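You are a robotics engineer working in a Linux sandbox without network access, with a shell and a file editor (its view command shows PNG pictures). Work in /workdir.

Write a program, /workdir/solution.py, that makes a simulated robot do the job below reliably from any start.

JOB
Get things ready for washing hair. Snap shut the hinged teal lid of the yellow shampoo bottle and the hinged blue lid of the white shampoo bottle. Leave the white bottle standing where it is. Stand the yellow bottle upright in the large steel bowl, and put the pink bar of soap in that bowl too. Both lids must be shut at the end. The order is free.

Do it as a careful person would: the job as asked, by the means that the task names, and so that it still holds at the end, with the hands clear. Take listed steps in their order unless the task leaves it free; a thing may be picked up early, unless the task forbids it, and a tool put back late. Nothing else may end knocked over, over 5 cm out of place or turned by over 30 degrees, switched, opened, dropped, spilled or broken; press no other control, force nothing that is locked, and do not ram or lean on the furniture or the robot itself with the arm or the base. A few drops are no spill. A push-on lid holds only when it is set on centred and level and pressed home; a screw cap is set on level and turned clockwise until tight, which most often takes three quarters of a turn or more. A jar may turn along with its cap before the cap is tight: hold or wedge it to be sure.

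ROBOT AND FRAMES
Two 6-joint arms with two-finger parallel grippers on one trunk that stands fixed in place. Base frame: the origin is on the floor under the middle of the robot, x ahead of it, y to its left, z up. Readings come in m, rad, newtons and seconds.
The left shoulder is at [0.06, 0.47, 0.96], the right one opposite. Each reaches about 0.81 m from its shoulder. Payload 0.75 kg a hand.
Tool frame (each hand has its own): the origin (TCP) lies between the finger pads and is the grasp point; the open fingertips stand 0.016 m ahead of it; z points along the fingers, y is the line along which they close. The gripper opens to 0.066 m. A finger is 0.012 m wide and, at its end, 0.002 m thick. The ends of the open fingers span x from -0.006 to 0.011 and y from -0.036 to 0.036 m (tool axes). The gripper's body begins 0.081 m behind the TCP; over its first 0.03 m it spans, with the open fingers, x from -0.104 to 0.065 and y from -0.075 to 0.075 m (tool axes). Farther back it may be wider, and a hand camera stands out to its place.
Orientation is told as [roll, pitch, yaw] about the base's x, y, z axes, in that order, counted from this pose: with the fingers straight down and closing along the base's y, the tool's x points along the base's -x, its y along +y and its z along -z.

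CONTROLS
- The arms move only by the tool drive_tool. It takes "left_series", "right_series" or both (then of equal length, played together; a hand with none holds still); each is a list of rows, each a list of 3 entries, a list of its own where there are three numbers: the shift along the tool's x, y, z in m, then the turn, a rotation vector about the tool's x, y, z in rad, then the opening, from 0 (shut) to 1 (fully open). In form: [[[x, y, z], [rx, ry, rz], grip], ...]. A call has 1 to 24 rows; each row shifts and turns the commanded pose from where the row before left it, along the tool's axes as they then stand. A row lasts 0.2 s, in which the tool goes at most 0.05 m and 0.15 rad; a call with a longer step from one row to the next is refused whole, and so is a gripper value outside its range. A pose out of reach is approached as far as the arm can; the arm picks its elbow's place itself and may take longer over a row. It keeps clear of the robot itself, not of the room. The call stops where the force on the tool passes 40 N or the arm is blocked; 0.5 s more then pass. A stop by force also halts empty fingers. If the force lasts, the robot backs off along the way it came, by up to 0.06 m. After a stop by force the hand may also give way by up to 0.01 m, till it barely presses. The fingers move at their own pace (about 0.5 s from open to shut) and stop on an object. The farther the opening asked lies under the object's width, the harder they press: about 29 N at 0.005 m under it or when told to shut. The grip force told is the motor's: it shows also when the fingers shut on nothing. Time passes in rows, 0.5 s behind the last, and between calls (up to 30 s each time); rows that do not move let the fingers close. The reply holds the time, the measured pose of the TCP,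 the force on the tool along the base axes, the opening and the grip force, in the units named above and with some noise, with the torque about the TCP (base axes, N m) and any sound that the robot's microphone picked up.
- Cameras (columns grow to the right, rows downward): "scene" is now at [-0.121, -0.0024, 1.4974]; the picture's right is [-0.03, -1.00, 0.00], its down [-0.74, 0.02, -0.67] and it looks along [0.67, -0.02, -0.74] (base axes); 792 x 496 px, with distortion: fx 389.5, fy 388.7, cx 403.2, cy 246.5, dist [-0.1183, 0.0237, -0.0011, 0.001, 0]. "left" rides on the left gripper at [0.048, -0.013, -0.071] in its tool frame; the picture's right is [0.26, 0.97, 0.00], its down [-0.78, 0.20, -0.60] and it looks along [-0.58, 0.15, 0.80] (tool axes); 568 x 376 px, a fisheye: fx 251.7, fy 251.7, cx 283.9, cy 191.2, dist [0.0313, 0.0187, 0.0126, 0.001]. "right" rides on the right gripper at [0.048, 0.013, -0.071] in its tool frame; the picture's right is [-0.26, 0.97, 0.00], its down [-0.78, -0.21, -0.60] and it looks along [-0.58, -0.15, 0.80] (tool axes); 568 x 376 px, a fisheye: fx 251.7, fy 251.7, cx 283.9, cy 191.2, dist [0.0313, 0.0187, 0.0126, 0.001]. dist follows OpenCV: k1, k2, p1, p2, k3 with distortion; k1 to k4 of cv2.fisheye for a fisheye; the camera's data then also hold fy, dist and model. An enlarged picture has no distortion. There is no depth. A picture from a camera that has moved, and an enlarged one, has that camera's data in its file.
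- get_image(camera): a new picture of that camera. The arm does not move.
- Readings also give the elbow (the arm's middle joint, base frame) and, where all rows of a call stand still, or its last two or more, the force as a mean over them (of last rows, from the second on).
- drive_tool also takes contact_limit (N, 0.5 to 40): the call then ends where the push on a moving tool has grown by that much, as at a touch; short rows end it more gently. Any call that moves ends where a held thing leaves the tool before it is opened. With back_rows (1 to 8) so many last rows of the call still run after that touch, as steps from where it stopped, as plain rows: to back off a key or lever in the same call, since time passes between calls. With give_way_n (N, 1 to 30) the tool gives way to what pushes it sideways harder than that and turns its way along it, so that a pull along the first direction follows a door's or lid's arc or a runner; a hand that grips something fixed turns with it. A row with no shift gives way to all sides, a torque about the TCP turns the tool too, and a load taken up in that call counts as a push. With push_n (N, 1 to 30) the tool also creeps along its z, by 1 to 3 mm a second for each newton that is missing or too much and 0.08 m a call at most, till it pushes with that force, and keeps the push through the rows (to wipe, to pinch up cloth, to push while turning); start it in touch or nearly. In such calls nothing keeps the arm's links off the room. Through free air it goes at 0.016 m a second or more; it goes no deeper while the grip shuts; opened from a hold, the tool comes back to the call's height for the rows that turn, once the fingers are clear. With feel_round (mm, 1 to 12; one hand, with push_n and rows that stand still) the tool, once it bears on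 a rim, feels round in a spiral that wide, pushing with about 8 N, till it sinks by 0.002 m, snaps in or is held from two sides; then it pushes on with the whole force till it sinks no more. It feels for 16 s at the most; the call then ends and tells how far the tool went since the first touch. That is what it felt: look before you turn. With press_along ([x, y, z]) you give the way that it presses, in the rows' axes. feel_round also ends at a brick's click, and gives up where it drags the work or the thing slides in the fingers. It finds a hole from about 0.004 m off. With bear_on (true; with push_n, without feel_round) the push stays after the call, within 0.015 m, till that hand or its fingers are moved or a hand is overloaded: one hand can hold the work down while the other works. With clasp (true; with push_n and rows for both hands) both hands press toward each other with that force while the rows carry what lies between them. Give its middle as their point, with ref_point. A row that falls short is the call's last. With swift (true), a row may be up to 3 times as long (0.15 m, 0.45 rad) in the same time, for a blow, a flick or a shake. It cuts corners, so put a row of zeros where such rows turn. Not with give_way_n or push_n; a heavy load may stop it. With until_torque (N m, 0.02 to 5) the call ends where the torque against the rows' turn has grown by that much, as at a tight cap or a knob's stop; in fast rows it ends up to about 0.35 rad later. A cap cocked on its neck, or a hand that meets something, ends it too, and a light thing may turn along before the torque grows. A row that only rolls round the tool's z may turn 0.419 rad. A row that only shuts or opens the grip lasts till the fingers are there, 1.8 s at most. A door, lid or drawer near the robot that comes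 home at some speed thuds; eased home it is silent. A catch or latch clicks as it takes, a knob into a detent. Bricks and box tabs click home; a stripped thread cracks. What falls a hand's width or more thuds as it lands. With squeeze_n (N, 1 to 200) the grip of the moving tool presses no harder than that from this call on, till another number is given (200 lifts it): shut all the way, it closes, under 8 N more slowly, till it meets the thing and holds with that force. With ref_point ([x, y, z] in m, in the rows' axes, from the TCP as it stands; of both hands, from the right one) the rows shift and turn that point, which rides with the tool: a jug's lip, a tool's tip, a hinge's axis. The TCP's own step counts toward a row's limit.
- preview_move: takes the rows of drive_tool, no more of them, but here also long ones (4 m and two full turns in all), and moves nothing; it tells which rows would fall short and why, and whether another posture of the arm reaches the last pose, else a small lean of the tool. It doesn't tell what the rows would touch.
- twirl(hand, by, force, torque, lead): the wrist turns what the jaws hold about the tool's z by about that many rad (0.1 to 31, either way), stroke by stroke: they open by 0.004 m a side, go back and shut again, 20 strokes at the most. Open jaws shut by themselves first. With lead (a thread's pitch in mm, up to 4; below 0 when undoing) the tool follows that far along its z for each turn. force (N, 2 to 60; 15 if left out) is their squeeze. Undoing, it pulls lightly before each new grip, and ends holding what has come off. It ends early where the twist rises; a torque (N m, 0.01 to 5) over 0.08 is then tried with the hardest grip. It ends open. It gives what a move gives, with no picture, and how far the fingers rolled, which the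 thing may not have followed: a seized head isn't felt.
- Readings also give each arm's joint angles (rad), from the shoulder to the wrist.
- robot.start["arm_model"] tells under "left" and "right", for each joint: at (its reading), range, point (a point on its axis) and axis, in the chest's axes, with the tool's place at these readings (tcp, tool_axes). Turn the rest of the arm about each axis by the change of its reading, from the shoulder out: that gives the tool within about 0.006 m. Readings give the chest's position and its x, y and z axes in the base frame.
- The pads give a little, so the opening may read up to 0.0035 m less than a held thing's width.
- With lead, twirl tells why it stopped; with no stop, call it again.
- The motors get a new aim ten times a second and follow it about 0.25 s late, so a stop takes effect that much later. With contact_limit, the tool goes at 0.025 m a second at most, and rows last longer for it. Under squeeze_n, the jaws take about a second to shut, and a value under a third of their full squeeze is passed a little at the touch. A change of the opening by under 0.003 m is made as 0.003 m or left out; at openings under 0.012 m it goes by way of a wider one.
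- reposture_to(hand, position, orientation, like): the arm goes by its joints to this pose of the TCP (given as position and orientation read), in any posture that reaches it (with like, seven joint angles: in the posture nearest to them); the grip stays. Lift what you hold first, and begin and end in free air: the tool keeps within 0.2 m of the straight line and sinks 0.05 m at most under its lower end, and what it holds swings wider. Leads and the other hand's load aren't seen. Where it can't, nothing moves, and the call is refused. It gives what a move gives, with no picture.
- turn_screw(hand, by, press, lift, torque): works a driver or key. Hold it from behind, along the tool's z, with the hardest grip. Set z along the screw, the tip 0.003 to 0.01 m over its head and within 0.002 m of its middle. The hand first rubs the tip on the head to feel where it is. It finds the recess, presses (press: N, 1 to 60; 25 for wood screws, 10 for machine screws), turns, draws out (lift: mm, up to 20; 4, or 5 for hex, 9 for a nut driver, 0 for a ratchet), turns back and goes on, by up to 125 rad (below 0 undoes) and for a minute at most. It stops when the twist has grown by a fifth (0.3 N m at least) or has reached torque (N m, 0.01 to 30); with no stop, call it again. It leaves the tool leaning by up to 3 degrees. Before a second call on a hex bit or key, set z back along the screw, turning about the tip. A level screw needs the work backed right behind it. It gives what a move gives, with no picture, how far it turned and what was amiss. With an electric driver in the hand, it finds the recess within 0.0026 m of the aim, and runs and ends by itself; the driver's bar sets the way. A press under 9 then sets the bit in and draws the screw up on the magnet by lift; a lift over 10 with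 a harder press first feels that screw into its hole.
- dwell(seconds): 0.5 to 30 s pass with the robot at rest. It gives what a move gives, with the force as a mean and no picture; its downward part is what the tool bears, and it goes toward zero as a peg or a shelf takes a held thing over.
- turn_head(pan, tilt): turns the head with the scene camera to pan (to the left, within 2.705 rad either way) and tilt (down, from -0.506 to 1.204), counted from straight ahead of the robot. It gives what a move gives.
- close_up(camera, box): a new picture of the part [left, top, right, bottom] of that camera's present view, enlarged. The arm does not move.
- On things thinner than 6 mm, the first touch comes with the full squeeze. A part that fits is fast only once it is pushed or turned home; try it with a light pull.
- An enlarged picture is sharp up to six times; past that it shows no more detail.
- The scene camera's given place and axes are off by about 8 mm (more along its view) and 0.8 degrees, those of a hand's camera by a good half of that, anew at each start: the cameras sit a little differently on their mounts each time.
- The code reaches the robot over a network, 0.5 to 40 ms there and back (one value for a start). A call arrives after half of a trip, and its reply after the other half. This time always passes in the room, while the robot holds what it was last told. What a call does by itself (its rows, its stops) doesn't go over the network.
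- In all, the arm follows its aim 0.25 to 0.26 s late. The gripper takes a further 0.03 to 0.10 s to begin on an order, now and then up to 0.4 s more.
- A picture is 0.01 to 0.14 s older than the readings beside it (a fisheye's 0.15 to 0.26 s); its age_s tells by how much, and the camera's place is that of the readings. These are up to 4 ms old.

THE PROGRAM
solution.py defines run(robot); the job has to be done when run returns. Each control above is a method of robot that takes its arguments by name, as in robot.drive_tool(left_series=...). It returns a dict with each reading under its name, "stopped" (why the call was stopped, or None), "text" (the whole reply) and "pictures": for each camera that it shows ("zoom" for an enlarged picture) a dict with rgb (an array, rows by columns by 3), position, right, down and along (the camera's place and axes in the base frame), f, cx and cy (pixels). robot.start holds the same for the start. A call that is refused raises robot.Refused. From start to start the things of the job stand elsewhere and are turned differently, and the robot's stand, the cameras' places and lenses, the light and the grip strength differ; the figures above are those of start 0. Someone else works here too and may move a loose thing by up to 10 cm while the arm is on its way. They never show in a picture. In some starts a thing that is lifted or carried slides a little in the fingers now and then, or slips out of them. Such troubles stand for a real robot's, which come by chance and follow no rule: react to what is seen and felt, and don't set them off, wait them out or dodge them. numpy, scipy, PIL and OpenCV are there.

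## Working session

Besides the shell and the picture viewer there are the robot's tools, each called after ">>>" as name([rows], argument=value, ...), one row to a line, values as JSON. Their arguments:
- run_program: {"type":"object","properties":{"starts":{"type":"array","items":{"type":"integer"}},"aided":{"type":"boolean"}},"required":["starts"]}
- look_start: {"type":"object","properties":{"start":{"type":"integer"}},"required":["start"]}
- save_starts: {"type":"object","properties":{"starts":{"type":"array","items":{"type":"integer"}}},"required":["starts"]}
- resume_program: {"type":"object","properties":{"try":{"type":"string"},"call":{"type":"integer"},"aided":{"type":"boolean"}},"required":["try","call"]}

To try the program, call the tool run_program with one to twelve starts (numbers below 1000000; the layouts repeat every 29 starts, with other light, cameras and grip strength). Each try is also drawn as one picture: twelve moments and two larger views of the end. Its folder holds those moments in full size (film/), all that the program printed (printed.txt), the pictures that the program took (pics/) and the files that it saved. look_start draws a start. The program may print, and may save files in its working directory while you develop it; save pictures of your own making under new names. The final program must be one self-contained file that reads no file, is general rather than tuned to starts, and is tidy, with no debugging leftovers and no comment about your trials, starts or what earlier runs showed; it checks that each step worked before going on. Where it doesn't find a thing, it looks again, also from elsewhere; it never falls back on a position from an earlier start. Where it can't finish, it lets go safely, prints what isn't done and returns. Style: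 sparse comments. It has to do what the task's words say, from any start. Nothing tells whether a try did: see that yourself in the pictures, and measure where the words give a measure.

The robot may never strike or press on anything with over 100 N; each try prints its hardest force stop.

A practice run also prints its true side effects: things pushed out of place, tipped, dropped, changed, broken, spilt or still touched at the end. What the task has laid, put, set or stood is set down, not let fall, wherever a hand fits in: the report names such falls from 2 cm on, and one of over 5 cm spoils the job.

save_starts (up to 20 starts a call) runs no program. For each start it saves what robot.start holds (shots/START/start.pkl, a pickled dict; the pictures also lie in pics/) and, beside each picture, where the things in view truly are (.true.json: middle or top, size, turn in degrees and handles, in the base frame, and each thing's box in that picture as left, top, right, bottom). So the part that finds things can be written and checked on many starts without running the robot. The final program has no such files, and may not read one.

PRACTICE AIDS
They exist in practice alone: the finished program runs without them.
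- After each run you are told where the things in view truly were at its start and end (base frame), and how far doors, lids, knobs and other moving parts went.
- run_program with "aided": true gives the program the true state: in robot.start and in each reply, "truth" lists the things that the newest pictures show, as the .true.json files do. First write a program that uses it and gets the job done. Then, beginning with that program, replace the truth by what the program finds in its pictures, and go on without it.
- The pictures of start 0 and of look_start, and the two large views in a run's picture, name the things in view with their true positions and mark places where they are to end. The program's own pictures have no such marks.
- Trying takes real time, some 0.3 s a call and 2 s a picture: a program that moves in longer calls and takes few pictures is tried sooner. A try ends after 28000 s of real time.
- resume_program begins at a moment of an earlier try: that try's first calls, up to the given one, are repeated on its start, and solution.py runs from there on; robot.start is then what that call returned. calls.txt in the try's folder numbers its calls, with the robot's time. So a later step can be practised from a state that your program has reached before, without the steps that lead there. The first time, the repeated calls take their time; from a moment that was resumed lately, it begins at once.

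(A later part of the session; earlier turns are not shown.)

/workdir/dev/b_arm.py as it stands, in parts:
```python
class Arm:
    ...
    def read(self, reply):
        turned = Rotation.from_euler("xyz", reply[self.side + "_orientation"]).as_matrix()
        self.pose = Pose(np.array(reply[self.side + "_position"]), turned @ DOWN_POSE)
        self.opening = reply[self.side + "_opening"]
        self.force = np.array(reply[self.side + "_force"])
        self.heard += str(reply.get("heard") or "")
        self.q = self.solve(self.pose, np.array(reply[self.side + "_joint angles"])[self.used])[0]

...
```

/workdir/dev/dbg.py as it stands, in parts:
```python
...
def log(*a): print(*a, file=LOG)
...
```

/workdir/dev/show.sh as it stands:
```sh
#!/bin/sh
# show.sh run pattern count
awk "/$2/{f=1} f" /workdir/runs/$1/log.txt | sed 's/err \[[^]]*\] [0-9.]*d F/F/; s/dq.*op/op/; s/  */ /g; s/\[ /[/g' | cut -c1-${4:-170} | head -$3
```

>>> run_program(starts=[126,120,124,133,139,140,141,142,143,144], aided=true)

```text
start 126: the program ran to its end; ended at 199 s after 161 calls; force stops 0; side effects: none; picture: runs/029_start126/film.png
truly, at the start (base frame, m): shampoo bottle flip lid middle [0.502, -0.29, 1.066], turned to 100.0 degrees (shut 0.0, open 150.0); junior shampoo bottle flip lid middle [0.519, 0.214, 1.064], turned to 110.0 degrees (shut 0.0, open 150.0); junior shampoo bottle middle [0.549, 0.223, 0.947], turned 106.0 degrees; steel mixing bowl middle [0.474, -0.059, 0.912], turned 79.0 degrees; bar of soap middle [0.435, 0.21, 0.865], turned 139.0 degrees; shampoo bottle middle [0.53, -0.29, 0.947], turned 90.0 degrees
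truly, at the end (base frame, m): shampoo bottle flip lid middle [0.53, -0.29, 1.05], turned to -0.0 degrees (shut 0.0, open 150.0); junior shampoo bottle flip lid middle [0.491, -0.039, 1.054], turned to -0.0 degrees (shut 0.0, open 150.0); junior shampoo bottle middle [0.491, -0.039, 0.951], turned 117.0 degrees; steel mixing bowl middle [0.474, -0.059, 0.912], turned 79.0 degrees; bar of soap middle [0.453, -0.078, 0.869], turned 132.0 degrees; shampoo bottle middle [0.53, -0.29, 0.947], turned 90.0 degrees
truly, parts that move: shampoo bottle flip lid turns from 0 (shut) to 150 (open) degrees: 100 at the start, 0 to 100 on the way, -0 at the end; junior shampoo bottle flip lid turns from 0 (shut) to 150 (open) degrees: 110 at the start, -0 to 110 on the way, -0 at the end; right table drawer slides from 0 (shut) to 320 (open) mm: 0 at the start, 0 to 0 on the way, 0 at the end; left bulb wall of the blue bottle slides from 0 (shut) to 4 (open) mm: -0 at the start, -0 to -0 on the way, -0 at the end; right bulb wall of the blue bottle slides from 0 (shut) to 4 (open) mm: -0 at the start, -0 to -0 on the way, -0 at the end; left table drawer slides from 0 (shut) to 320 (open) mm: 0 at the start, 0 to 0 on the way, 0 at the end; left bulb wall of the serum bottle slides from 0 (shut) to 4 (open) mm: -0 at the start, -0 to -0 on the way, -0 at the end
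Done.

start 120: the program ran to its end; ended at 257 s after 201 calls; force stops 0; side effects: none; picture: runs/029_start120/film.png
truly, at the start (base frame, m): shampoo bottle flip lid middle [0.552, -0.29, 1.066], turned to 100.0 degrees (shut 0.0, open 150.0); junior shampoo bottle flip lid middle [0.632, 0.242, 1.064], turned to 110.0 degrees (shut 0.0, open 150.0); junior shampoo bottle middle [0.62, 0.213, 0.947], turned -22.0 degrees; steel mixing bowl middle [0.535, -0.093, 0.912], turned 90.0 degrees; bar of soap middle [0.443, 0.101, 0.865], turned -104.0 degrees
truly, at the end (base frame, m): shampoo bottle flip lid middle [0.58, -0.29, 1.05], turned to -0.0 degrees (shut 0.0, open 150.0); junior shampoo bottle flip lid middle [0.521, -0.072, 1.054], turned to -0.0 degrees (shut 0.0, open 150.0); junior shampoo bottle middle [0.521, -0.072, 0.951], turned 28.0 degrees; steel mixing bowl middle [0.535, -0.093, 0.912], turned 90.0 degrees; bar of soap middle [0.554, -0.116, 0.869], turned 40.0 degrees
truly, parts that move: shampoo bottle flip lid turns from 0 (shut) to 150 (open) degrees: 100 at the start, -0 to 100 on the way, -0 at the end; junior shampoo bottle flip lid turns from 0 (shut) to 150 (open) degrees: 110 at the start, -0 to 110 on the way, -0 at the end; right table drawer slides from 0 (shut) to 320 (open) mm: 0 at the start, 0 to 0 on the way, 0 at the end; left bulb wall of the blue bottle slides from 0 (shut) to 4 (open) mm: -0 at the start, -0 to -0 on the way, -0 at the end; right bulb wall of the blue bottle slides from 0 (shut) to 4 (open) mm: -0 at the start, -0 to -0 on the way, -0 at the end; left table drawer slides from 0 (shut) to 320 (open) mm: 0 at the start, 0 to 0 on the way, 0 at the end; left bulb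 wall of the serum bottle slides from 0 (shut) to 4 (open) mm: -0 at the start, -0 to -0 on the way, -0 at the end
Trouble: the yellow bottle's lid did not click
Trouble: the left arm did not get there: stopped in row 6 (left hand): the held thing left the tool; the commanded pose is now the measured one
Trouble: the soap is not where it was
Done.

start 124: the program ran to its end; ended at 159 s after 128 calls; force stops 0; side effects: none; picture: runs/029_start124/film.png
truly, at the start (base frame, m): shampoo bottle flip lid middle [0.502, -0.19, 1.066], turned to 100.0 degrees (shut 0.0, open 150.0); junior shampoo bottle flip lid middle [0.581, 0.283, 1.064], turned to 110.0 degrees (shut 0.0, open 150.0); junior shampoo bottle middle [0.608, 0.267, 0.947], turned 59.0 degrees; steel mixing bowl middle [0.52, 0.05, 0.912], turned -90.0 degrees; bar of soap middle [0.425, 0.391, 0.865], turned -58.0 degrees; shampoo bottle middle [0.53, -0.19, 0.947], turned 90.0 degrees
truly, at the end (base frame, m): shampoo bottle flip lid middle [0.53, -0.19, 1.05], turned to -0.0 degrees (shut 0.0, open 150.0); junior shampoo bottle flip lid middle [0.536, 0.071, 1.054], turned to -0.0 degrees (shut 0.0, open 150.0); junior shampoo bottle middle [0.536, 0.072, 0.951], turned -29.0 degrees; steel mixing bowl middle [0.52, 0.05, 0.912], turned -90.0 degrees; bar of soap middle [0.5, 0.035, 0.869], turned -41.0 degrees
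truly, parts that move: shampoo bottle flip lid turns from 0 (shut) to 150 (open) degrees: 100 at the start, -0 to 100 on the way, -0 at the end; junior shampoo bottle flip lid turns from 0 (shut) to 150 (open) degrees: 110 at the start, -0 to 110 on the way, -0 at the end; right table drawer slides from 0 (shut) to 320 (open) mm: 0 at the start, 0 to 0 on the way, 0 at the end; left bulb wall of the blue bottle slides from 0 (shut) to 4 (open) mm: -0 at the start, -0 to -0 on the way, -0 at the end; right bulb wall of the blue bottle slides from 0 (shut) to 4 (open) mm: -0 at the start, -0 to -0 on the way, -0 at the end; left table drawer slides from 0 (shut) to 320 (open) mm: 0 at the start, 0 to 0 on the way, 0 at the end; left bulb wall of the serum bottle slides from 0 (shut) to 4 (open) mm: -0 at the start, -0 to -0 on the way, -0 at the end; right bulb wall of the serum bottle slides from 0 (shut) to 4 (open) mm: -0 at the start, -0 to -0 on the way, -0 at the end
Done.

start 133: the program ran to its end; ended at 178 s after 138 calls; force stops 0; side effects: none; picture: runs/029_start133/film.png
truly, at the start (base frame, m): shampoo bottle flip lid middle [0.552, -0.19, 1.066], turned to 100.0 degrees (shut 0.0, open 150.0); junior shampoo bottle flip lid middle [0.544, 0.215, 1.064], turned to 110.0 degrees (shut 0.0, open 150.0); junior shampoo bottle middle [0.573, 0.228, 0.947], turned 114.0 degrees; steel mixing bowl middle [0.534, 0.034, 0.912], turned -176.0 degrees; bar of soap middle [0.454, 0.273, 0.865], turned 135.0 degrees
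truly, at the end (base frame, m): shampoo bottle flip lid middle [0.58, -0.19, 1.05], turned to -0.0 degrees (shut 0.0, open 150.0); junior shampoo bottle flip lid middle [0.55, 0.057, 1.054], turned to -0.0 degrees (shut 0.0, open 150.0); junior shampoo bottle middle [0.55, 0.057, 0.951], turned 145.0 degrees; steel mixing bowl middle [0.534, 0.034, 0.912], turned -176.0 degrees; bar of soap middle [0.528, 0.01, 0.869], turned 152.0 degrees
truly, parts that move: shampoo bottle flip lid turns from 0 (shut) to 150 (open) degrees: 100 at the start, -0 to 100 on the way, -0 at the end; junior shampoo bottle flip lid turns from 0 (shut) to 150 (open) degrees: 110 at the start, -0 to 110 on the way, -0 at the end; right table drawer slides from 0 (shut) to 320 (open) mm: 0 at the start, 0 to 0 on the way, 0 at the end; right bulb wall of the blue bottle slides from 0 (shut) to 4 (open) mm: -0 at the start, -0 to -0 on the way, -0 at the end; left bulb wall of the blue bottle slides from 0 (shut) to 4 (open) mm: -0 at the start, -0 to -0 on the way, -0 at the end; left table drawer slides from 0 (shut) to 320 (open) mm: 0 at the start, 0 to 0 on the way, 0 at the end
Trouble: the left hand does not see the soap
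Done.

start 139: the program ran to its end; ended at 163 s after 128 calls; force stops 0; side effects: none; picture: runs/029_start139/film.png
truly, at the start (base frame, m): shampoo bottle flip lid middle [0.502, -0.24, 1.066], turned to 100.0 degrees (shut 0.0, open 150.0); junior shampoo bottle flip lid middle [0.535, 0.215, 1.064], turned to 110.0 degrees (shut 0.0, open 150.0); junior shampoo bottle middle [0.505, 0.225, 0.947], turned -108.0 degrees; steel mixing bowl middle [0.472, -0.011, 0.912], turned 160.0 degrees; bar of soap middle [0.385, 0.291, 0.865], turned -125.0 degrees; shampoo bottle middle [0.53, -0.24, 0.947], turned 90.0 degrees
truly, at the end (base frame, m): shampoo bottle flip lid middle [0.53, -0.24, 1.05], turned to -0.0 degrees (shut 0.0, open 150.0); junior shampoo bottle flip lid middle [0.487, 0.005, 1.054], turned to -0.0 degrees (shut 0.0, open 150.0); junior shampoo bottle middle [0.488, 0.005, 0.951], turned -54.0 degrees; steel mixing bowl middle [0.472, -0.011, 0.912], turned 160.0 degrees; bar of soap middle [0.448, -0.026, 0.869], turned -58.0 degrees
truly, parts that move: shampoo bottle flip lid turns from 0 (shut) to 150 (open) degrees: 100 at the start, -0 to 100 on the way, -0 at the end; junior shampoo bottle flip lid turns from 0 (shut) to 150 (open) degrees: 110 at the start, 0 to 110 on the way, -0 at the end; right table drawer slides from 0 (shut) to 320 (open) mm: 0 at the start, 0 to 0 on the way, 0 at the end; left bulb wall of the blue bottle slides from 0 (shut) to 4 (open) mm: -0 at the start, -0 to -0 on the way, -0 at the end; left table drawer slides from 0 (shut) to 320 (open) mm: 0 at the start, 0 to 0 on the way, 0 at the end; right bulb wall of the blue bottle slides from 0 (shut) to 4 (open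) mm: -0 at the start, -0 to -0 on the way, -0 at the end
Done.

start 140: the program ran to its end; ended at 176 s after 130 calls; force stops 0; side effects: none; picture: runs/029_start140/film.png
truly, at the start (base frame, m): shampoo bottle flip lid middle [0.502, -0.24, 1.066], turned to 100.0 degrees (shut 0.0, open 150.0); junior shampoo bottle flip lid middle [0.425, 0.347, 1.064], turned to 110.0 degrees (shut 0.0, open 150.0); junior shampoo bottle middle [0.422, 0.316, 0.947], turned -6.0 degrees; steel mixing bowl middle [0.504, -0.022, 0.912], turned 87.0 degrees; bar of soap middle [0.447, 0.203, 0.865], turned -84.0 degrees; shampoo bottle middle [0.53, -0.24, 0.947], turned 90.0 degrees
truly, at the end (base frame, m): shampoo bottle flip lid middle [0.53, -0.24, 1.05], turned to -0.0 degrees (shut 0.0, open 150.0); junior shampoo bottle flip lid middle [0.518, -0.006, 1.054], turned to -0.0 degrees (shut 0.0, open 150.0); junior shampoo bottle middle [0.519, -0.006, 0.951], turned -54.0 degrees; steel mixing bowl middle [0.504, -0.022, 0.912], turned 87.0 degrees; bar of soap middle [0.479, -0.038, 0.869], turned 123.0 degrees
truly, parts that move: shampoo bottle flip lid turns from 0 (shut) to 150 (open) degrees: 100 at the start, -0 to 100 on the way, -0 at the end; junior shampoo bottle flip lid turns from 0 (shut) to 150 (open) degrees: 110 at the start, -0 to 110 on the way, -0 at the end; right table drawer slides from 0 (shut) to 320 (open) mm: 0 at the start, 0 to 0 on the way, 0 at the end; left bulb wall of the blue bottle slides from 0 (shut) to 4 (open) mm: -0 at the start, -0 to -0 on the way, -0 at the end; left table drawer slides from 0 (shut) to 320 (open) mm: 0 at the start, 0 to 0 on the way, 0 at the end; right bulb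 wall of the blue bottle slides from 0 (shut) to 4 (open) mm: -0 at the start, -0 to -0 on the way, -0 at the end
Done.

start 141: the program ran to its end; ended at 195 s after 147 calls; force stops 0; side effects: none; picture: runs/029_start141/film.png
truly, at the start (base frame, m): shampoo bottle flip lid middle [0.552, -0.29, 1.066], turned to 100.0 degrees (shut 0.0, open 150.0); junior shampoo bottle flip lid middle [0.661, 0.319, 1.064], turned to 110.0 degrees (shut 0.0, open 150.0); junior shampoo bottle middle [0.646, 0.291, 0.947], turned -29.0 degrees; steel mixing bowl middle [0.54, -0.048, 0.912], turned 168.0 degrees; bar of soap middle [0.503, 0.225, 0.865], turned 91.0 degrees; shampoo bottle middle [0.58, -0.29, 0.947], turned 90.0 degrees
truly, at the end (base frame, m): shampoo bottle flip lid middle [0.58, -0.29, 1.05], turned to -0.0 degrees (shut 0.0, open 150.0); junior shampoo bottle flip lid middle [0.524, -0.033, 1.054], turned to -0.0 degrees (shut 0.0, open 150.0); junior shampoo bottle middle [0.524, -0.033, 0.951], turned -117.0 degrees; steel mixing bowl middle [0.54, -0.048, 0.912], turned 168.0 degrees; bar of soap middle [0.567, -0.06, 0.869], turned 65.0 degrees
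truly, parts that move: shampoo bottle flip lid turns from 0 (shut) to 150 (open) degrees: 100 at the start, -0 to 100 on the way, -0 at the end; junior shampoo bottle flip lid turns from 0 (shut) to 150 (open) degrees: 110 at the start, -0 to 110 on the way, -0 at the end; right table drawer slides from 0 (shut) to 320 (open) mm: 0 at the start, 0 to 0 on the way, 0 at the end; left bulb wall of the blue bottle slides from 0 (shut) to 4 (open) mm: -0 at the start, -0 to -0 on the way, -0 at the end; right bulb wall of the blue bottle slides from 0 (shut) to 4 (open) mm: -0 at the start, -0 to -0 on the way, -0 at the end; left table drawer slides from 0 (shut) to 320 (open) mm: 0 at the start, 0 to 0 on the way, 0 at the end; left bulb wall of the serum bottle slides from 0 (shut) to 4 (open) mm: -0 at the start, -0 to -0 on the way, -0 at the end
Done.

start 142: the program ran to its end; ended at 161 s after 127 calls; force stops 0; side effects: none; picture: runs/029_start142/film.png
truly, at the start (base frame, m): shampoo bottle flip lid middle [0.502, -0.24, 1.066], turned to 100.0 degrees (shut 0.0, open 150.0); junior shampoo bottle flip lid middle [0.462, 0.314, 1.064], turned to 110.0 degrees (shut 0.0, open 150.0); junior shampoo bottle middle [0.489, 0.331, 0.947], turned 122.0 degrees; steel mixing bowl middle [0.476, 0.009, 0.912], turned -179.0 degrees; bar of soap middle [0.466, 0.228, 0.865], turned 155.0 degrees; shampoo bottle middle [0.53, -0.24, 0.947], turned 90.0 degrees
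truly, at the end (base frame, m): shampoo bottle flip lid middle [0.53, -0.24, 1.05], turned to -0.0 degrees (shut 0.0, open 150.0); junior shampoo bottle flip lid middle [0.503, 0.031, 1.054], turned to -0.0 degrees (shut 0.0, open 150.0); junior shampoo bottle middle [0.503, 0.03, 0.951], turned 126.0 degrees; steel mixing bowl middle [0.477, 0.008, 0.912], turned -179.0 degrees; bar of soap middle [0.472, -0.012, 0.869], turned 139.0 degrees
truly, parts that move: shampoo bottle flip lid turns from 0 (shut) to 150 (open) degrees: 100 at the start, -0 to 100 on the way, -0 at the end; junior shampoo bottle flip lid turns from 0 (shut) to 150 (open) degrees: 110 at the start, -0 to 110 on the way, -0 at the end; right table drawer slides from 0 (shut) to 320 (open) mm: 0 at the start, 0 to 0 on the way, 0 at the end; left bulb wall of the blue bottle slides from 0 (shut) to 4 (open) mm: -0 at the start, -0 to -0 on the way, -0 at the end; left table drawer slides from 0 (shut) to 320 (open) mm: 0 at the start, 0 to 0 on the way, 0 at the end; left bulb wall of the serum bottle slides from 0 (shut) to 4 (open) mm: -0 at the start, -0 to -0 on the way, -0 at the end; right bulb wall of the blue bottle slides from 0 (shut) to 4 (open) mm: -0 at the start, -0 to -0 on the way, -0 at the end
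Done.

start 143: the program ran to its end; ended at 215 s after 153 calls; force stops 0; side effects: none; picture: runs/029_start143/film.png
truly, at the start (base frame, m): shampoo bottle flip lid middle [0.552, -0.29, 1.066], turned to 100.0 degrees (shut 0.0, open 150.0); junior shampoo bottle flip lid middle [0.598, 0.255, 1.064], turned to 110.0 degrees (shut 0.0, open 150.0); junior shampoo bottle middle [0.622, 0.276, 0.947], turned 132.0 degrees; steel mixing bowl middle [0.515, -0.057, 0.912], turned 88.0 degrees; bar of soap middle [0.489, 0.254, 0.865], turned -139.0 degrees; shampoo bottle middle [0.58, -0.29, 0.947], turned 90.0 degrees
truly, at the end (base frame, m): shampoo bottle flip lid middle [0.58, -0.29, 1.05], turned to -0.0 degrees (shut 0.0, open 150.0); junior shampoo bottle flip lid middle [0.501, -0.04, 1.054], turned to -0.0 degrees (shut 0.0, open 150.0); junior shampoo bottle middle [0.501, -0.04, 0.951], turned 61.0 degrees; steel mixing bowl middle [0.515, -0.057, 0.912], turned 88.0 degrees; bar of soap middle [0.541, -0.071, 0.869], turned -118.0 degrees
truly, parts that move: shampoo bottle flip lid turns from 0 (shut) to 150 (open) degrees: 100 at the start, -0 to 100 on the way, -0 at the end; junior shampoo bottle flip lid turns from 0 (shut) to 150 (open) degrees: 110 at the start, -0 to 110 on the way, -0 at the end; right table drawer slides from 0 (shut) to 320 (open) mm: 0 at the start, 0 to 0 on the way, 0 at the end; left bulb wall of the blue bottle slides from 0 (shut) to 4 (open) mm: -0 at the start, -0 to -0 on the way, -0 at the end; right bulb wall of the blue bottle slides from 0 (shut) to 4 (open) mm: -0 at the start, -0 to -0 on the way, -0 at the end; left table drawer slides from 0 (shut) to 320 (open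) mm: 0 at the start, 0 to 0 on the way, 0 at the end; left bulb wall of the serum bottle slides from 0 (shut) to 4 (open) mm: -0 at the start, -0 to -0 on the way, -0 at the end; right bulb wall of the serum bottle slides from 0 (shut) to 4 (open) mm: -0 at the start, -0 to -0 on the way, -0 at the end
Trouble: the left hand does not see the soap
Done.

start 144: the program ran to its end; ended at 186 s after 142 calls; force stops 0; side effects: none; picture: runs/029_start144/film.png
truly, at the start (base frame, m): shampoo bottle flip lid middle [0.552, -0.29, 1.066], turned to 100.0 degrees (shut 0.0, open 150.0); junior shampoo bottle flip lid middle [0.581, 0.299, 1.064], turned to 110.0 degrees (shut 0.0, open 150.0); junior shampoo bottle middle [0.611, 0.288, 0.947], turned 70.0 degrees; steel mixing bowl middle [0.555, -0.069, 0.912], turned 177.0 degrees; bar of soap middle [0.565, 0.174, 0.865], turned -141.0 degrees; shampoo bottle middle [0.58, -0.29, 0.947], turned 90.0 degrees
truly, at the end (base frame, m): shampoo bottle flip lid middle [0.58, -0.29, 1.05], turned to -0.0 degrees (shut 0.0, open 150.0); junior shampoo bottle flip lid middle [0.542, -0.052, 1.054], turned to -0.0 degrees (shut 0.0, open 150.0); junior shampoo bottle middle [0.542, -0.051, 0.951], turned 53.0 degrees; steel mixing bowl middle [0.555, -0.069, 0.912], turned 177.0 degrees; bar of soap middle [0.579, -0.085, 0.869], turned -125.0 degrees
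truly, parts that move: shampoo bottle flip lid turns from 0 (shut) to 150 (open) degrees: 100 at the start, -0 to 100 on the way, -0 at the end; junior shampoo bottle flip lid turns from 0 (shut) to 150 (open) degrees: 110 at the start, -0 to 110 on the way, -0 at the end; right table drawer slides from 0 (shut) to 320 (open) mm: 0 at the start, 0 to 0 on the way, 0 at the end; left bulb wall of the blue bottle slides from 0 (shut) to 4 (open) mm: -0 at the start, -0 to -0 on the way, -0 at the end; right bulb wall of the blue bottle slides from 0 (shut) to 4 (open) mm: -0 at the start, -0 to -0 on the way, -0 at the end; left table drawer slides from 0 (shut) to 320 (open) mm: 0 at the start, 0 to 0 on the way, 0 at the end; left bulb wall of the serum bottle slides from 0 (shut) to 4 (open) mm: -0 at the start, -0 to -0 on the way, -0 at the end; right bulb wall of the serum bottle slides from 0 (shut) to 4 (open) mm: -0 at the start, -0 to -0 on the way, -0 at the end
Done.
```

```bash
cd /workdir/dev; python - <<'EOF'
import glob,re
for f in sorted(glob.glob('/workdir/runs/029_*/log.txt')):
    L=open(f).read().split('\n'); out=[]; on=False
    for l in L:
        if l.startswith('> stand_bottle'): on=True; out.append('S')
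        if l.startswith('> undo_turn'): out.append('U')
        if l.startswith('> let_go'): out.append('L')
        if l.startswith('> take_stock'): on=False
        if on:
            m=re.findall(r'y\[[^]]*\] y-?\d+ t(\d+)',l)
            if m: out.append(('n' if 'nudge' in l else 'g' if 'grip' in l else '')+m[0])
            elif ' to [' in l: out.append('m')
    print(f.split('/')[-2], ' '.join(out), [l.strip()[:40] for l in L if 'missing [\'' in l][:3])
EOF
grep -B14 -A14 "held thing left" ../runs/029_start120/log.txt | grep -v "white\|yellow" | sed 's/err \[[^]]*\] [0-9.]*d F/F/; s/dq.*op/op/; s/  */ /g' | cut -c1-170 | head -34
```

```text
029_start120 S 3 3 2 3 U 3 n3 L g0 m []
029_start124 S 11 3 3 3 U n3 n3 L g0 m []
029_start126 S 8 8 6 5 7 U 5 n5 n5 L g2 1 4 7 0 S 1 2 2 3 U n4 n4 n4 L g3 0 []
029_start133 S 4 4 1 0 1 U n1 n1 L g0 m []
029_start139 S 9 1 1 1 U n1 n1 n1 L g0 m []
029_start140 S 1 2 2 2 U n2 n2 n2 L g0 m m []
029_start141 S 4 4 1 1 1 U n1 L g1 0 []
029_start142 S 6 6 0 0 2 U L g0 m m m []
029_start143 S 5 0 0 0 U n1 n1 n1 L g0 0 []
029_start144 S 4 1 1 1 U 1 n0 L g0 m []
 fit27 soap q=1.00 p [0.446 0.102 0.866] yaw 83 up [ 2.7 -7.4] lid 0 moved [ 0.4 0.1 -0.2] | err [3.2 0.6 0.7] 6.7d lid 0 0.0s
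 survey: missing [] score 0.68 shift [ 0.004 -0.01 -0.002] bowl err [5. 1.] 
> take_soap
> plan_soap
< plan_soap 1.9s (Pose(p=([ 0.016, -0. , 0.007]), R=([[ 0.966, -0. , -0.259], [-0. , -1. , 0. ], [-0.259, 0. , -0.966]]), lid=0.0), 0)
 #98 l t=113.0 to [0.453 0.139 0.945] F [-10. 8. 1.] q [ 1.28 0.24 1.25 -1.15] op 0.0657 
 fit28 soap q=1.00 p [0.442 0.101 0.871] yaw 75 up [ 2.9 -2. ] lid 0 moved [-7.4 -2.3 5.6] | err [-1.5 0.5 6.3] -0.9d lid 0 0.0s
 fit29 soap q=1.00 p [0.441 0.102 0.871] yaw 75 up [ 3.5 -1.3] lid 0 moved [-0.1 0.3 -0.1] | err [-1.6 0.8 6.2] -1.2d lid 0 0.0s
 #101 l t=114.7 to [0.448 0.125 0.907] F [ 4. -3. 7.] q [ 1.28 0.26 1.22 -1.29] op 0.0657 
 fit30 soap q=1.00 p [0.442 0.102 0.869] yaw 75 up [ 2.9 -0.8] lid 0 moved [ 0.6 -0.1 -1.8] | err [-1. 0.7 4.4] -1.5d lid 0 0.0s
 #103 l t=116.1 to [0.446 0.117 0.876] F [ 4. -4. 6.] q [ 1.31 0.26 1.14 -1.29] op 0.0657 
> grasp soap
 #104 grip 0.0 0.0531 32.5 s[0.441, 0.101, 0.865] y-103 t1
 !! call 105 stopped in row 6 (left hand): the held thing left the tool; the commanded pose is now the measured one None [-0.4, -0.3, -1.2] [2.2, 0.6, 5.7]
< take_soap TROUBLE the left arm did not get there: stopped in row 6 (left hand): the held thing left the tool; the commanded pose is now the measured one
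> take_stock
 #106 grip 1.0 0.066 0.1 s[0.447, 0.112, 0.865] y-102 t0
 #107 l t=125.6 to [0.25 0.52 1.2 ] F [10. 2. 11.] q [ 1.51 0.02 2.05 -0.28] op 0.066 
 fit33 soap q=1.00 p [0.452 0.115 0.866] yaw 82 up [ 3.2 -5. ] lid 0 moved [ 4.6 0.3 -0.6] | err [5. 2.7 1.4] 4.3d lid 0 0.1s
 survey: missing [] score 0.69 shift [ 0.004 -0.01 -0.002] bowl err [4. 2.] 
> take_soap
> plan_soap
< plan_soap 1.9s (Pose(p=([ 0.016, -0. , 0.007]), R=([[ 0.966, -0. , -0.259], [-0. , -1. , 0. ], [-0.259, 0. , -0.966]]), lid=0.0), 0)
 #113 l t=132.8 to [0.457 0.15 0.946] F [-17. 12. -4.] q [ 1.29 0.24 1.26 -1.18] op 0.066 s[0.502, 0.142, 0.865] y-101 t0
 fit34 soap q=0.94 p [0.475 0.126 0.872] yaw 76 up [-0.6 -0.2] lid 0 moved [22.7 11.6 5.4] | err [-27.3 -15.7 6.8] -3.1d lid 0 0.0s
 fit35 soap q=0.99 p [0.497 0.137 0.87 ] yaw 78 up [-0.1 -0.4] lid 0 moved [21.9 10.8 -2.1] | err [-5.3 -4.9 4.7] -0.7d lid 0 0.0s
< take_soap TROUBLE the soap is not where it was
```

```bash
cd /workdir/dev; ./show.sh 029_start126 "> grasp yellow" 46 200 | grep -v "white"
```

```text
> grasp yellow bottle
 #98 grip 0.0 0.0435 32.8 y[0.548, 0.223, 0.947] y106 t1
 #99 l t=129.0 to [0.55 0.223 1.068] F [1. -2. -12.] q [1.44 1.14 1.09 -1.57] op 0.0435 y[0.547, 0.223, 0.959] y106 t1
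 fit37 yellow bottle q=0.87 p [0.548 0.224 1.058] yaw 19 up [5.8 -3. ] lid 3 moved [-1.9 -0.6 -2.8] | err [1. 2.7 2.5] 3.2d lid -0.0 0.0s
 #101 l t=131.6 to [0.55 0.223 1.193] F [-21. 2. -15.] q [1.02 0.99 1.29 -1.16] op 0.0435 y[0.549, 0.221, 1.098] y107 t1
> stand_bottle
 #102 l t=135.3 to [0.513 -0.019 1.19 ] F [-19. 20. -16.] q [0.83 0.18 0.67 -0.28] op 0.0435 y[0.52, -0.029, 1.096] y125 t8
 fit38 yellow bottle q=0.97 p [0.51 -0.02 1.191] yaw 36 up [-6.2 5.7] lid 2 moved [-0.6 0.5 2.1] | err [2.7 5.9 0.3] 1.2d lid -0.0 0.0s
 survey: missing [] score 0.60 shift [0.014 0.011 -0.001] bowl err [-1. -1.] y[0.52, -0.029, 1.097] y125 t8
 fit39 yellow bottle q=1.00 p [0.511 -0.023 1.193] yaw 36 up [-6.2 2.7] lid 2 moved [0.8 -3.2 3.6] | err [3.6 2.6 1.7] 0.4d lid -0.0 0.0s
 #108 l t=138.9 to [0.52 -0.022 1.096] F [11. -10. -3.] q [1.04 0.2 0.54 -0.25] op 0.042 y[0.524, -0.021, 1.001] y124 t6
 #109 l t=140.4 to [0.52 -0.022 1.065] F [3. -4. 6.] q [1.13 0.24 0.44 -0.27] op 0.042 s[0.477, -0.072, 0.87] y125 t1 y[0.519, -0.027, 0.977] y124 t5 b[0.475, -0.058, 0.913] y79 t1
 #110 l t=142.9 to [0.491 -0.045 1.05 ] F [16. -16. 1.] q [1.2 0.11 0.37 -0.17] op 0.0417 s[0.47, -0.077, 0.869] y126 t0 y[0.496, -0.043, 0.953] y122 t7 b[0.474, -0.059, 0.912] y79 t0
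> undo_turn
 fit40 yellow bottle q=0.93 p [0.488 -0.041 1.048] yaw 35 up [-3.6 -0.4] lid 2 moved [-1.4 0.9 -1. ] | err [3.3 6.1 0.6] 3.1d lid -0.0 0.0s
 #112 l t=144.8 to [0.493 -0.045 1.05 ] F [-14. 18. -6.] q [1.19 0.08 0.38 -0.06] op 0.0414 s[0.466, -0.078, 0.869] y128 t1 y[0.495, -0.044, 0.952] y124 t5
 #113 nudge [494.8 -42.8 1046.3] [-2. 5. 1.] y[0.495, -0.045, 0.953] y124 t5
 #114 nudge [494.8 -43.8 1046. ] [2. -0. 4.] y[0.495, -0.046, 0.952] y125 t5
> let_go
> release
 #115 grip 1.0 0.066 0.2 y[0.502, -0.044, 0.952] y123 t2
 fit41 yellow bottle q=0.95 p [0.504 -0.04 1.044] yaw 40 up [7.3 -2.6] lid 2 moved [11.7 5.9 -4. ] | err [4. 5.6 -4.6] 7.1d lid -0.0 0.1s
 #117 l t=149.0 to [0.502 -0.038 1.046] F [-16. 15. -5.] q [1.19 0.11 0.37 -0.12] op 0.066 y[0.506, -0.041, 0.952] y122 t1 ylid 0.1
 fit42 yellow bottle q=0.94 p [0.512 -0.034 1.044] yaw 40 up [10.7 -1.8] lid 2 moved [8.4 5.7 -0.4] | err [5.2 4.7 -5. ] 8.3d lid 0.1 0.1s
 #119 l t=150.2 to [0.51 -0.032 1.045] F [-16. 14. -5.] q [1.19 0.15 0.38 -0.17] op 0.066 y[0.509, -0.037, 0.952] y122 t4
 fit43 yellow bottle q=0.91 p [0.519 -0.028 1.045] yaw 39 up [11.5 1.1] lid 2 moved [7.3 6.3 0.9] | err [4.4 5. -6. ] 6.7d lid 0.1 0.0s
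 #121 l t=151.4 to [0.517 -0.025 1.045] F [-18. 14. -7.] q [1.18 0.2 0.38 -0.23] op 0.066 y[0.513, -0.034, 0.953] y122 t7
 #122 l t=154.1 to [0.479 0.021 1.09 ] F [14. -14. 0.] q [1.42 0.21 0.39 -0.25] op 0.066 y[0.504, -0.042, 0.951] y121 t0 ylid -0.0
> take_stock
 #123 l t=158.7 to [0.25 0.52 1.2 ] F [11. 2. 9.] q [1.51 0.02 2.05 -0.27] op 0.066 
 fit45 yellow bottle q=0.85 p [0.506 -0.042 1.043] yaw 22 up [10.8 0.5] lid 10 moved [-13.6 -13.6 -2.4] | err [0.7 -0.4 -6.4] -9.0d lid -0.0 0.2s
 fit46 soap q=0.89 p [0.463 -0.081 0.87 ] yaw 127 up [-2.1 -1.8] lid 0 moved [-13.9 -12.6 0.5] | err [-3. -2.6 1.4] -1.1d lid 0 0.0s
 survey: missing [] score 0.66 shift [0.014 0.011 -0.004] bowl err [-3. -1.] 
> take_bottle
> plan_bottle
< plan_bottle 4.7s Pose(p=([0.002, 0.001, -0.004]), R=([[-0.52 , -0.369, 0.77 ], [-0.206, 0.929, 0.306], [-0.829, 0. , -0.559]]), lid=0.0)
 #129 r t=169.0 to [0.462 -0.084 1.081] F [2. -0. 6.] q [1.63 -0.01 0.41 0.01] op 0.066 
 fit47 yellow bottle q=0.78 p [0.508 -0.046 1.045] yaw 24 up [3.6 0.9] lid 9 moved [2.2 -5. 2.7] | err [2.9 -5.4 -3.7] -7.5d lid -0.0 0.1s
 fit48 yellow bottle q=0.77 p [0.508 -0.047 1.045] yaw 26 up [3.3 0.8] lid 9 moved [0.2 -0.6 0.1] | err [3.1 -5.9 -3.6] -5.3d lid -0.0 0.1s
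 #132 r t=170.8 to [0.492 -0.064 1.059] F [-13. -10. -2.] q [1.52 0.23 0.39 -0.27] op 0.066 
 fit49 yellow bottle q=0.94 p [0.509 -0.047 1.047] yaw 29 up [3.1 0.6] lid 8 moved [0.9 0.5 1.6] | err [4. -5.4 -1.9] -1.8d lid -0.0 0.1s
 #134 r t=172.3 to [0.51 -0.045 1.044] F [-16. -11. -4.] q [1.42 0.39 0.42 -0.46] op 0.066 
> grasp yellow bottle
 #135 grip 0.0 0.0384 32.8 
 #136 r t=175.2 to [0.511 -0.045 1.064] F [3. 2. -11.] q [1.37 0.33 0.49 -0.41] op 0.0384 s[0.464, -0.078, 0.869] y128 t0 y[0.504, -0.045, 0.96] y121 t1
```

```bash
cd /workdir/runs/029_start126; ls pics | awk -F_ '$1>=108 && $1<=122' | grep png | tr '\n' ' '; cd /workdir/dev; python - <<'EOF'
import cv2,glob,numpy as np
fs=[f for f in sorted(glob.glob('/workdir/runs/029_start126/pics/*_left.png')) if 100<=int(f.split('/')[-1][:3])<=121][-5:]
ims=[]
for f in fs[:1]+fs[-4:-1]:
    im=cv2.imread(f); im=cv2.resize(im[40:260,110:460],None,fx=1.7,fy=1.7,interpolation=cv2.INTER_CUBIC); im=((im/255.)**.55*255).astype(np.uint8); cv2.putText(im,f[-12:],(5,15),0,.5,(0,0,255)); ims.append(im)
cv2.imwrite('/tmp/m.png',np.vstack([np.hstack(ims[:2]),np.hstack(ims[2:])]))
EOF
```

```text
109_left.png 110_left.png 113_left.png 118_left.png 121_left.png 122_scene.png 
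```

View /tmp/m.png

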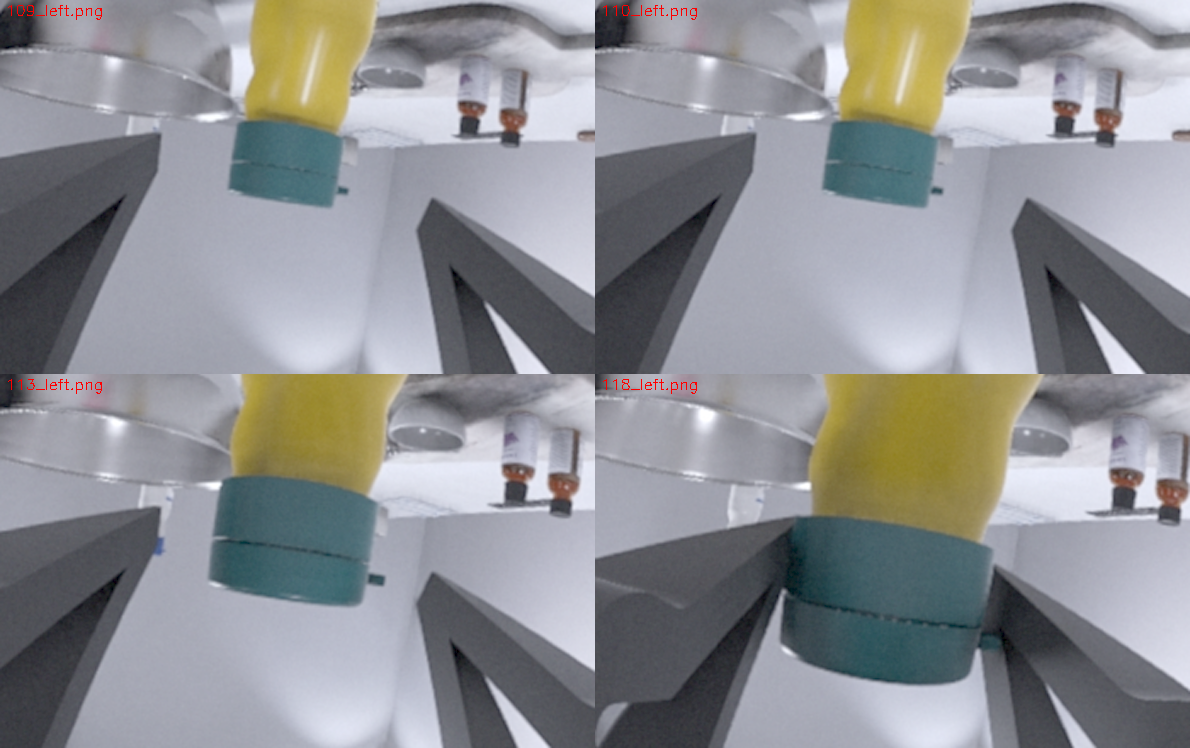

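```bash
cd /workdir/dev; ls ../runs/029_start126/pics | grep left.png | tail -8 | tr '\n' ' '; python - <<'EOF'
import cv2,glob,numpy as np
fs=sorted(glob.glob('/workdir/runs/029_start126/pics/*_left.png'))[-5:]
ims=[]
for f in [fs[0],fs[1],fs[2],fs[4]]:
    im=cv2.imread(f); im=cv2.resize(im[60:260,130:480],None,fx=1.7,fy=1.7,interpolation=cv2.INTER_CUBIC); im=((im/255.)**.55*255).astype(np.uint8); cv2.putText(im,f[-12:],(5,15),0,.5,(0,0,255)); ims.append(im)
cv2.imwrite('/tmp/m.png',np.vstack([np.hstack(ims[:2]),np.hstack(ims[2:])]))
EOF
```

```text
110_left.png 113_left.png 118_left.png 121_left.png 130_left.png 135_left.png 137_left.png 139_left.png 
```

View /tmp/m.png

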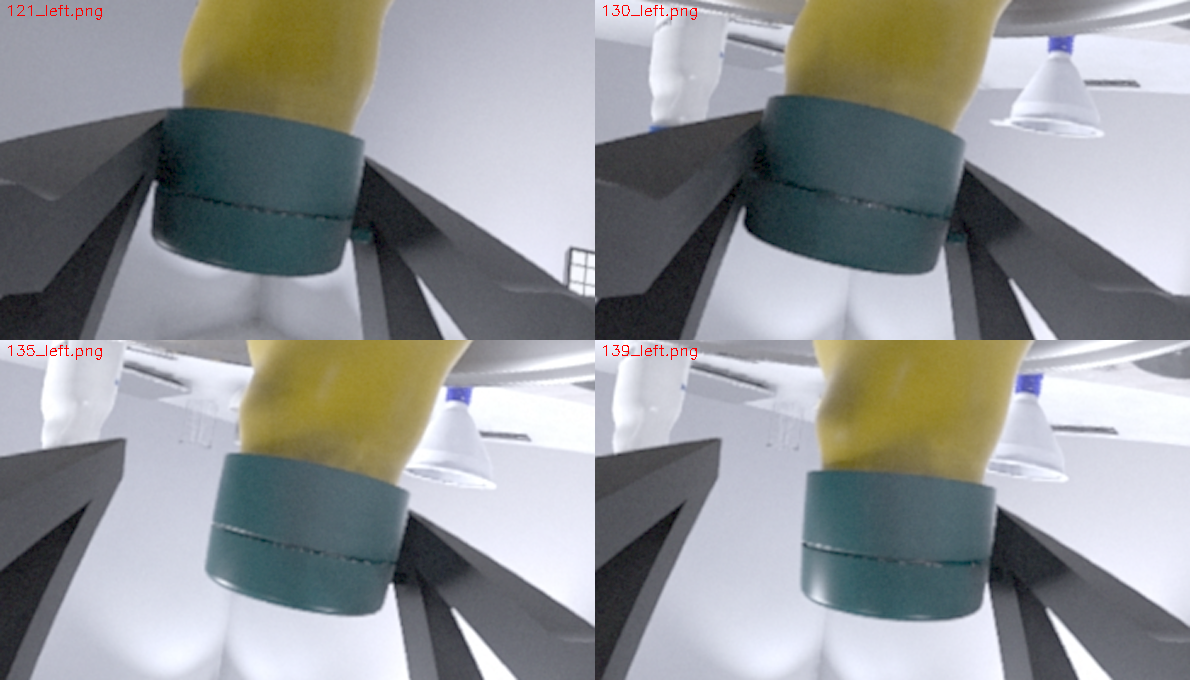

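```bash
cd /workdir; wc -l dev/*.py; cat dev/build.sh
```

```text
    94 dev/a_head.py
    14 dev/an3.py
    15 dev/an6.py
    15 dev/an_slip.py
    16 dev/an_stand.py
    19 dev/an_tau.py
   186 dev/b_arm.py
   124 dev/c_view.py
    25 dev/cols.py
   149 dev/d_shapes.py
   106 dev/dbg.py
    17 dev/dbg_proj.py
    23 dev/e1.py
    36 dev/e2.py
    19 dev/e3.py
    22 dev/e4.py
    25 dev/e5.py
    16 dev/e6.py
    13 dev/e7.py
    29 dev/e8.py
   195 dev/e_eyes.py
    10 dev/ed.py
   590 dev/f_job.py
    36 dev/fitbowl.py
    46 dev/fitfinger.py
    34 dev/fitfinger2.py
    68 dev/fitshape.py
    45 dev/fitshape2.py
    14 dev/fitshape3.py
    11 dev/g_run.py
    13 dev/lay.py
    94 dev/lib0.py
    24 dev/mk_load.py
    11 dev/mont.py
    17 dev/offline.py
   133 dev/old_b_arm.py
    15 dev/old_dbg.py
    13 dev/t2.py
    14 dev/t_bottle.py
    12 dev/t_bowl.py
     9 dev/t_find.py
    24 dev/t_find2.py
    23 dev/t_fit.py
     7 dev/t_lay.py
    13 dev/t_load.py
     7 dev/t_load2.py
     8 dev/t_mask.py
    10 dev/t_plan.py
    13 dev/t_right.py
    13 dev/t_rim.py
    21 dev/t_route.py
     9 dev/t_scene.py
    19 dev/t_soap.py
    15 dev/x_sweep.py
  2549 total
#!/bin/sh
# build.sh [dbg [table]]
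cd /workdir/dev
cat a_head.py c_view.py d_shapes.py b_arm.py e_eyes.py f_job.py g_run.py > ../solution.py
[ "$1" = dbg ] && sed "s/@DROP@/$2/" dbg.py >> ../solution.py
python -c "import ast;ast.parse(open('/workdir/solution.py').read())"
```

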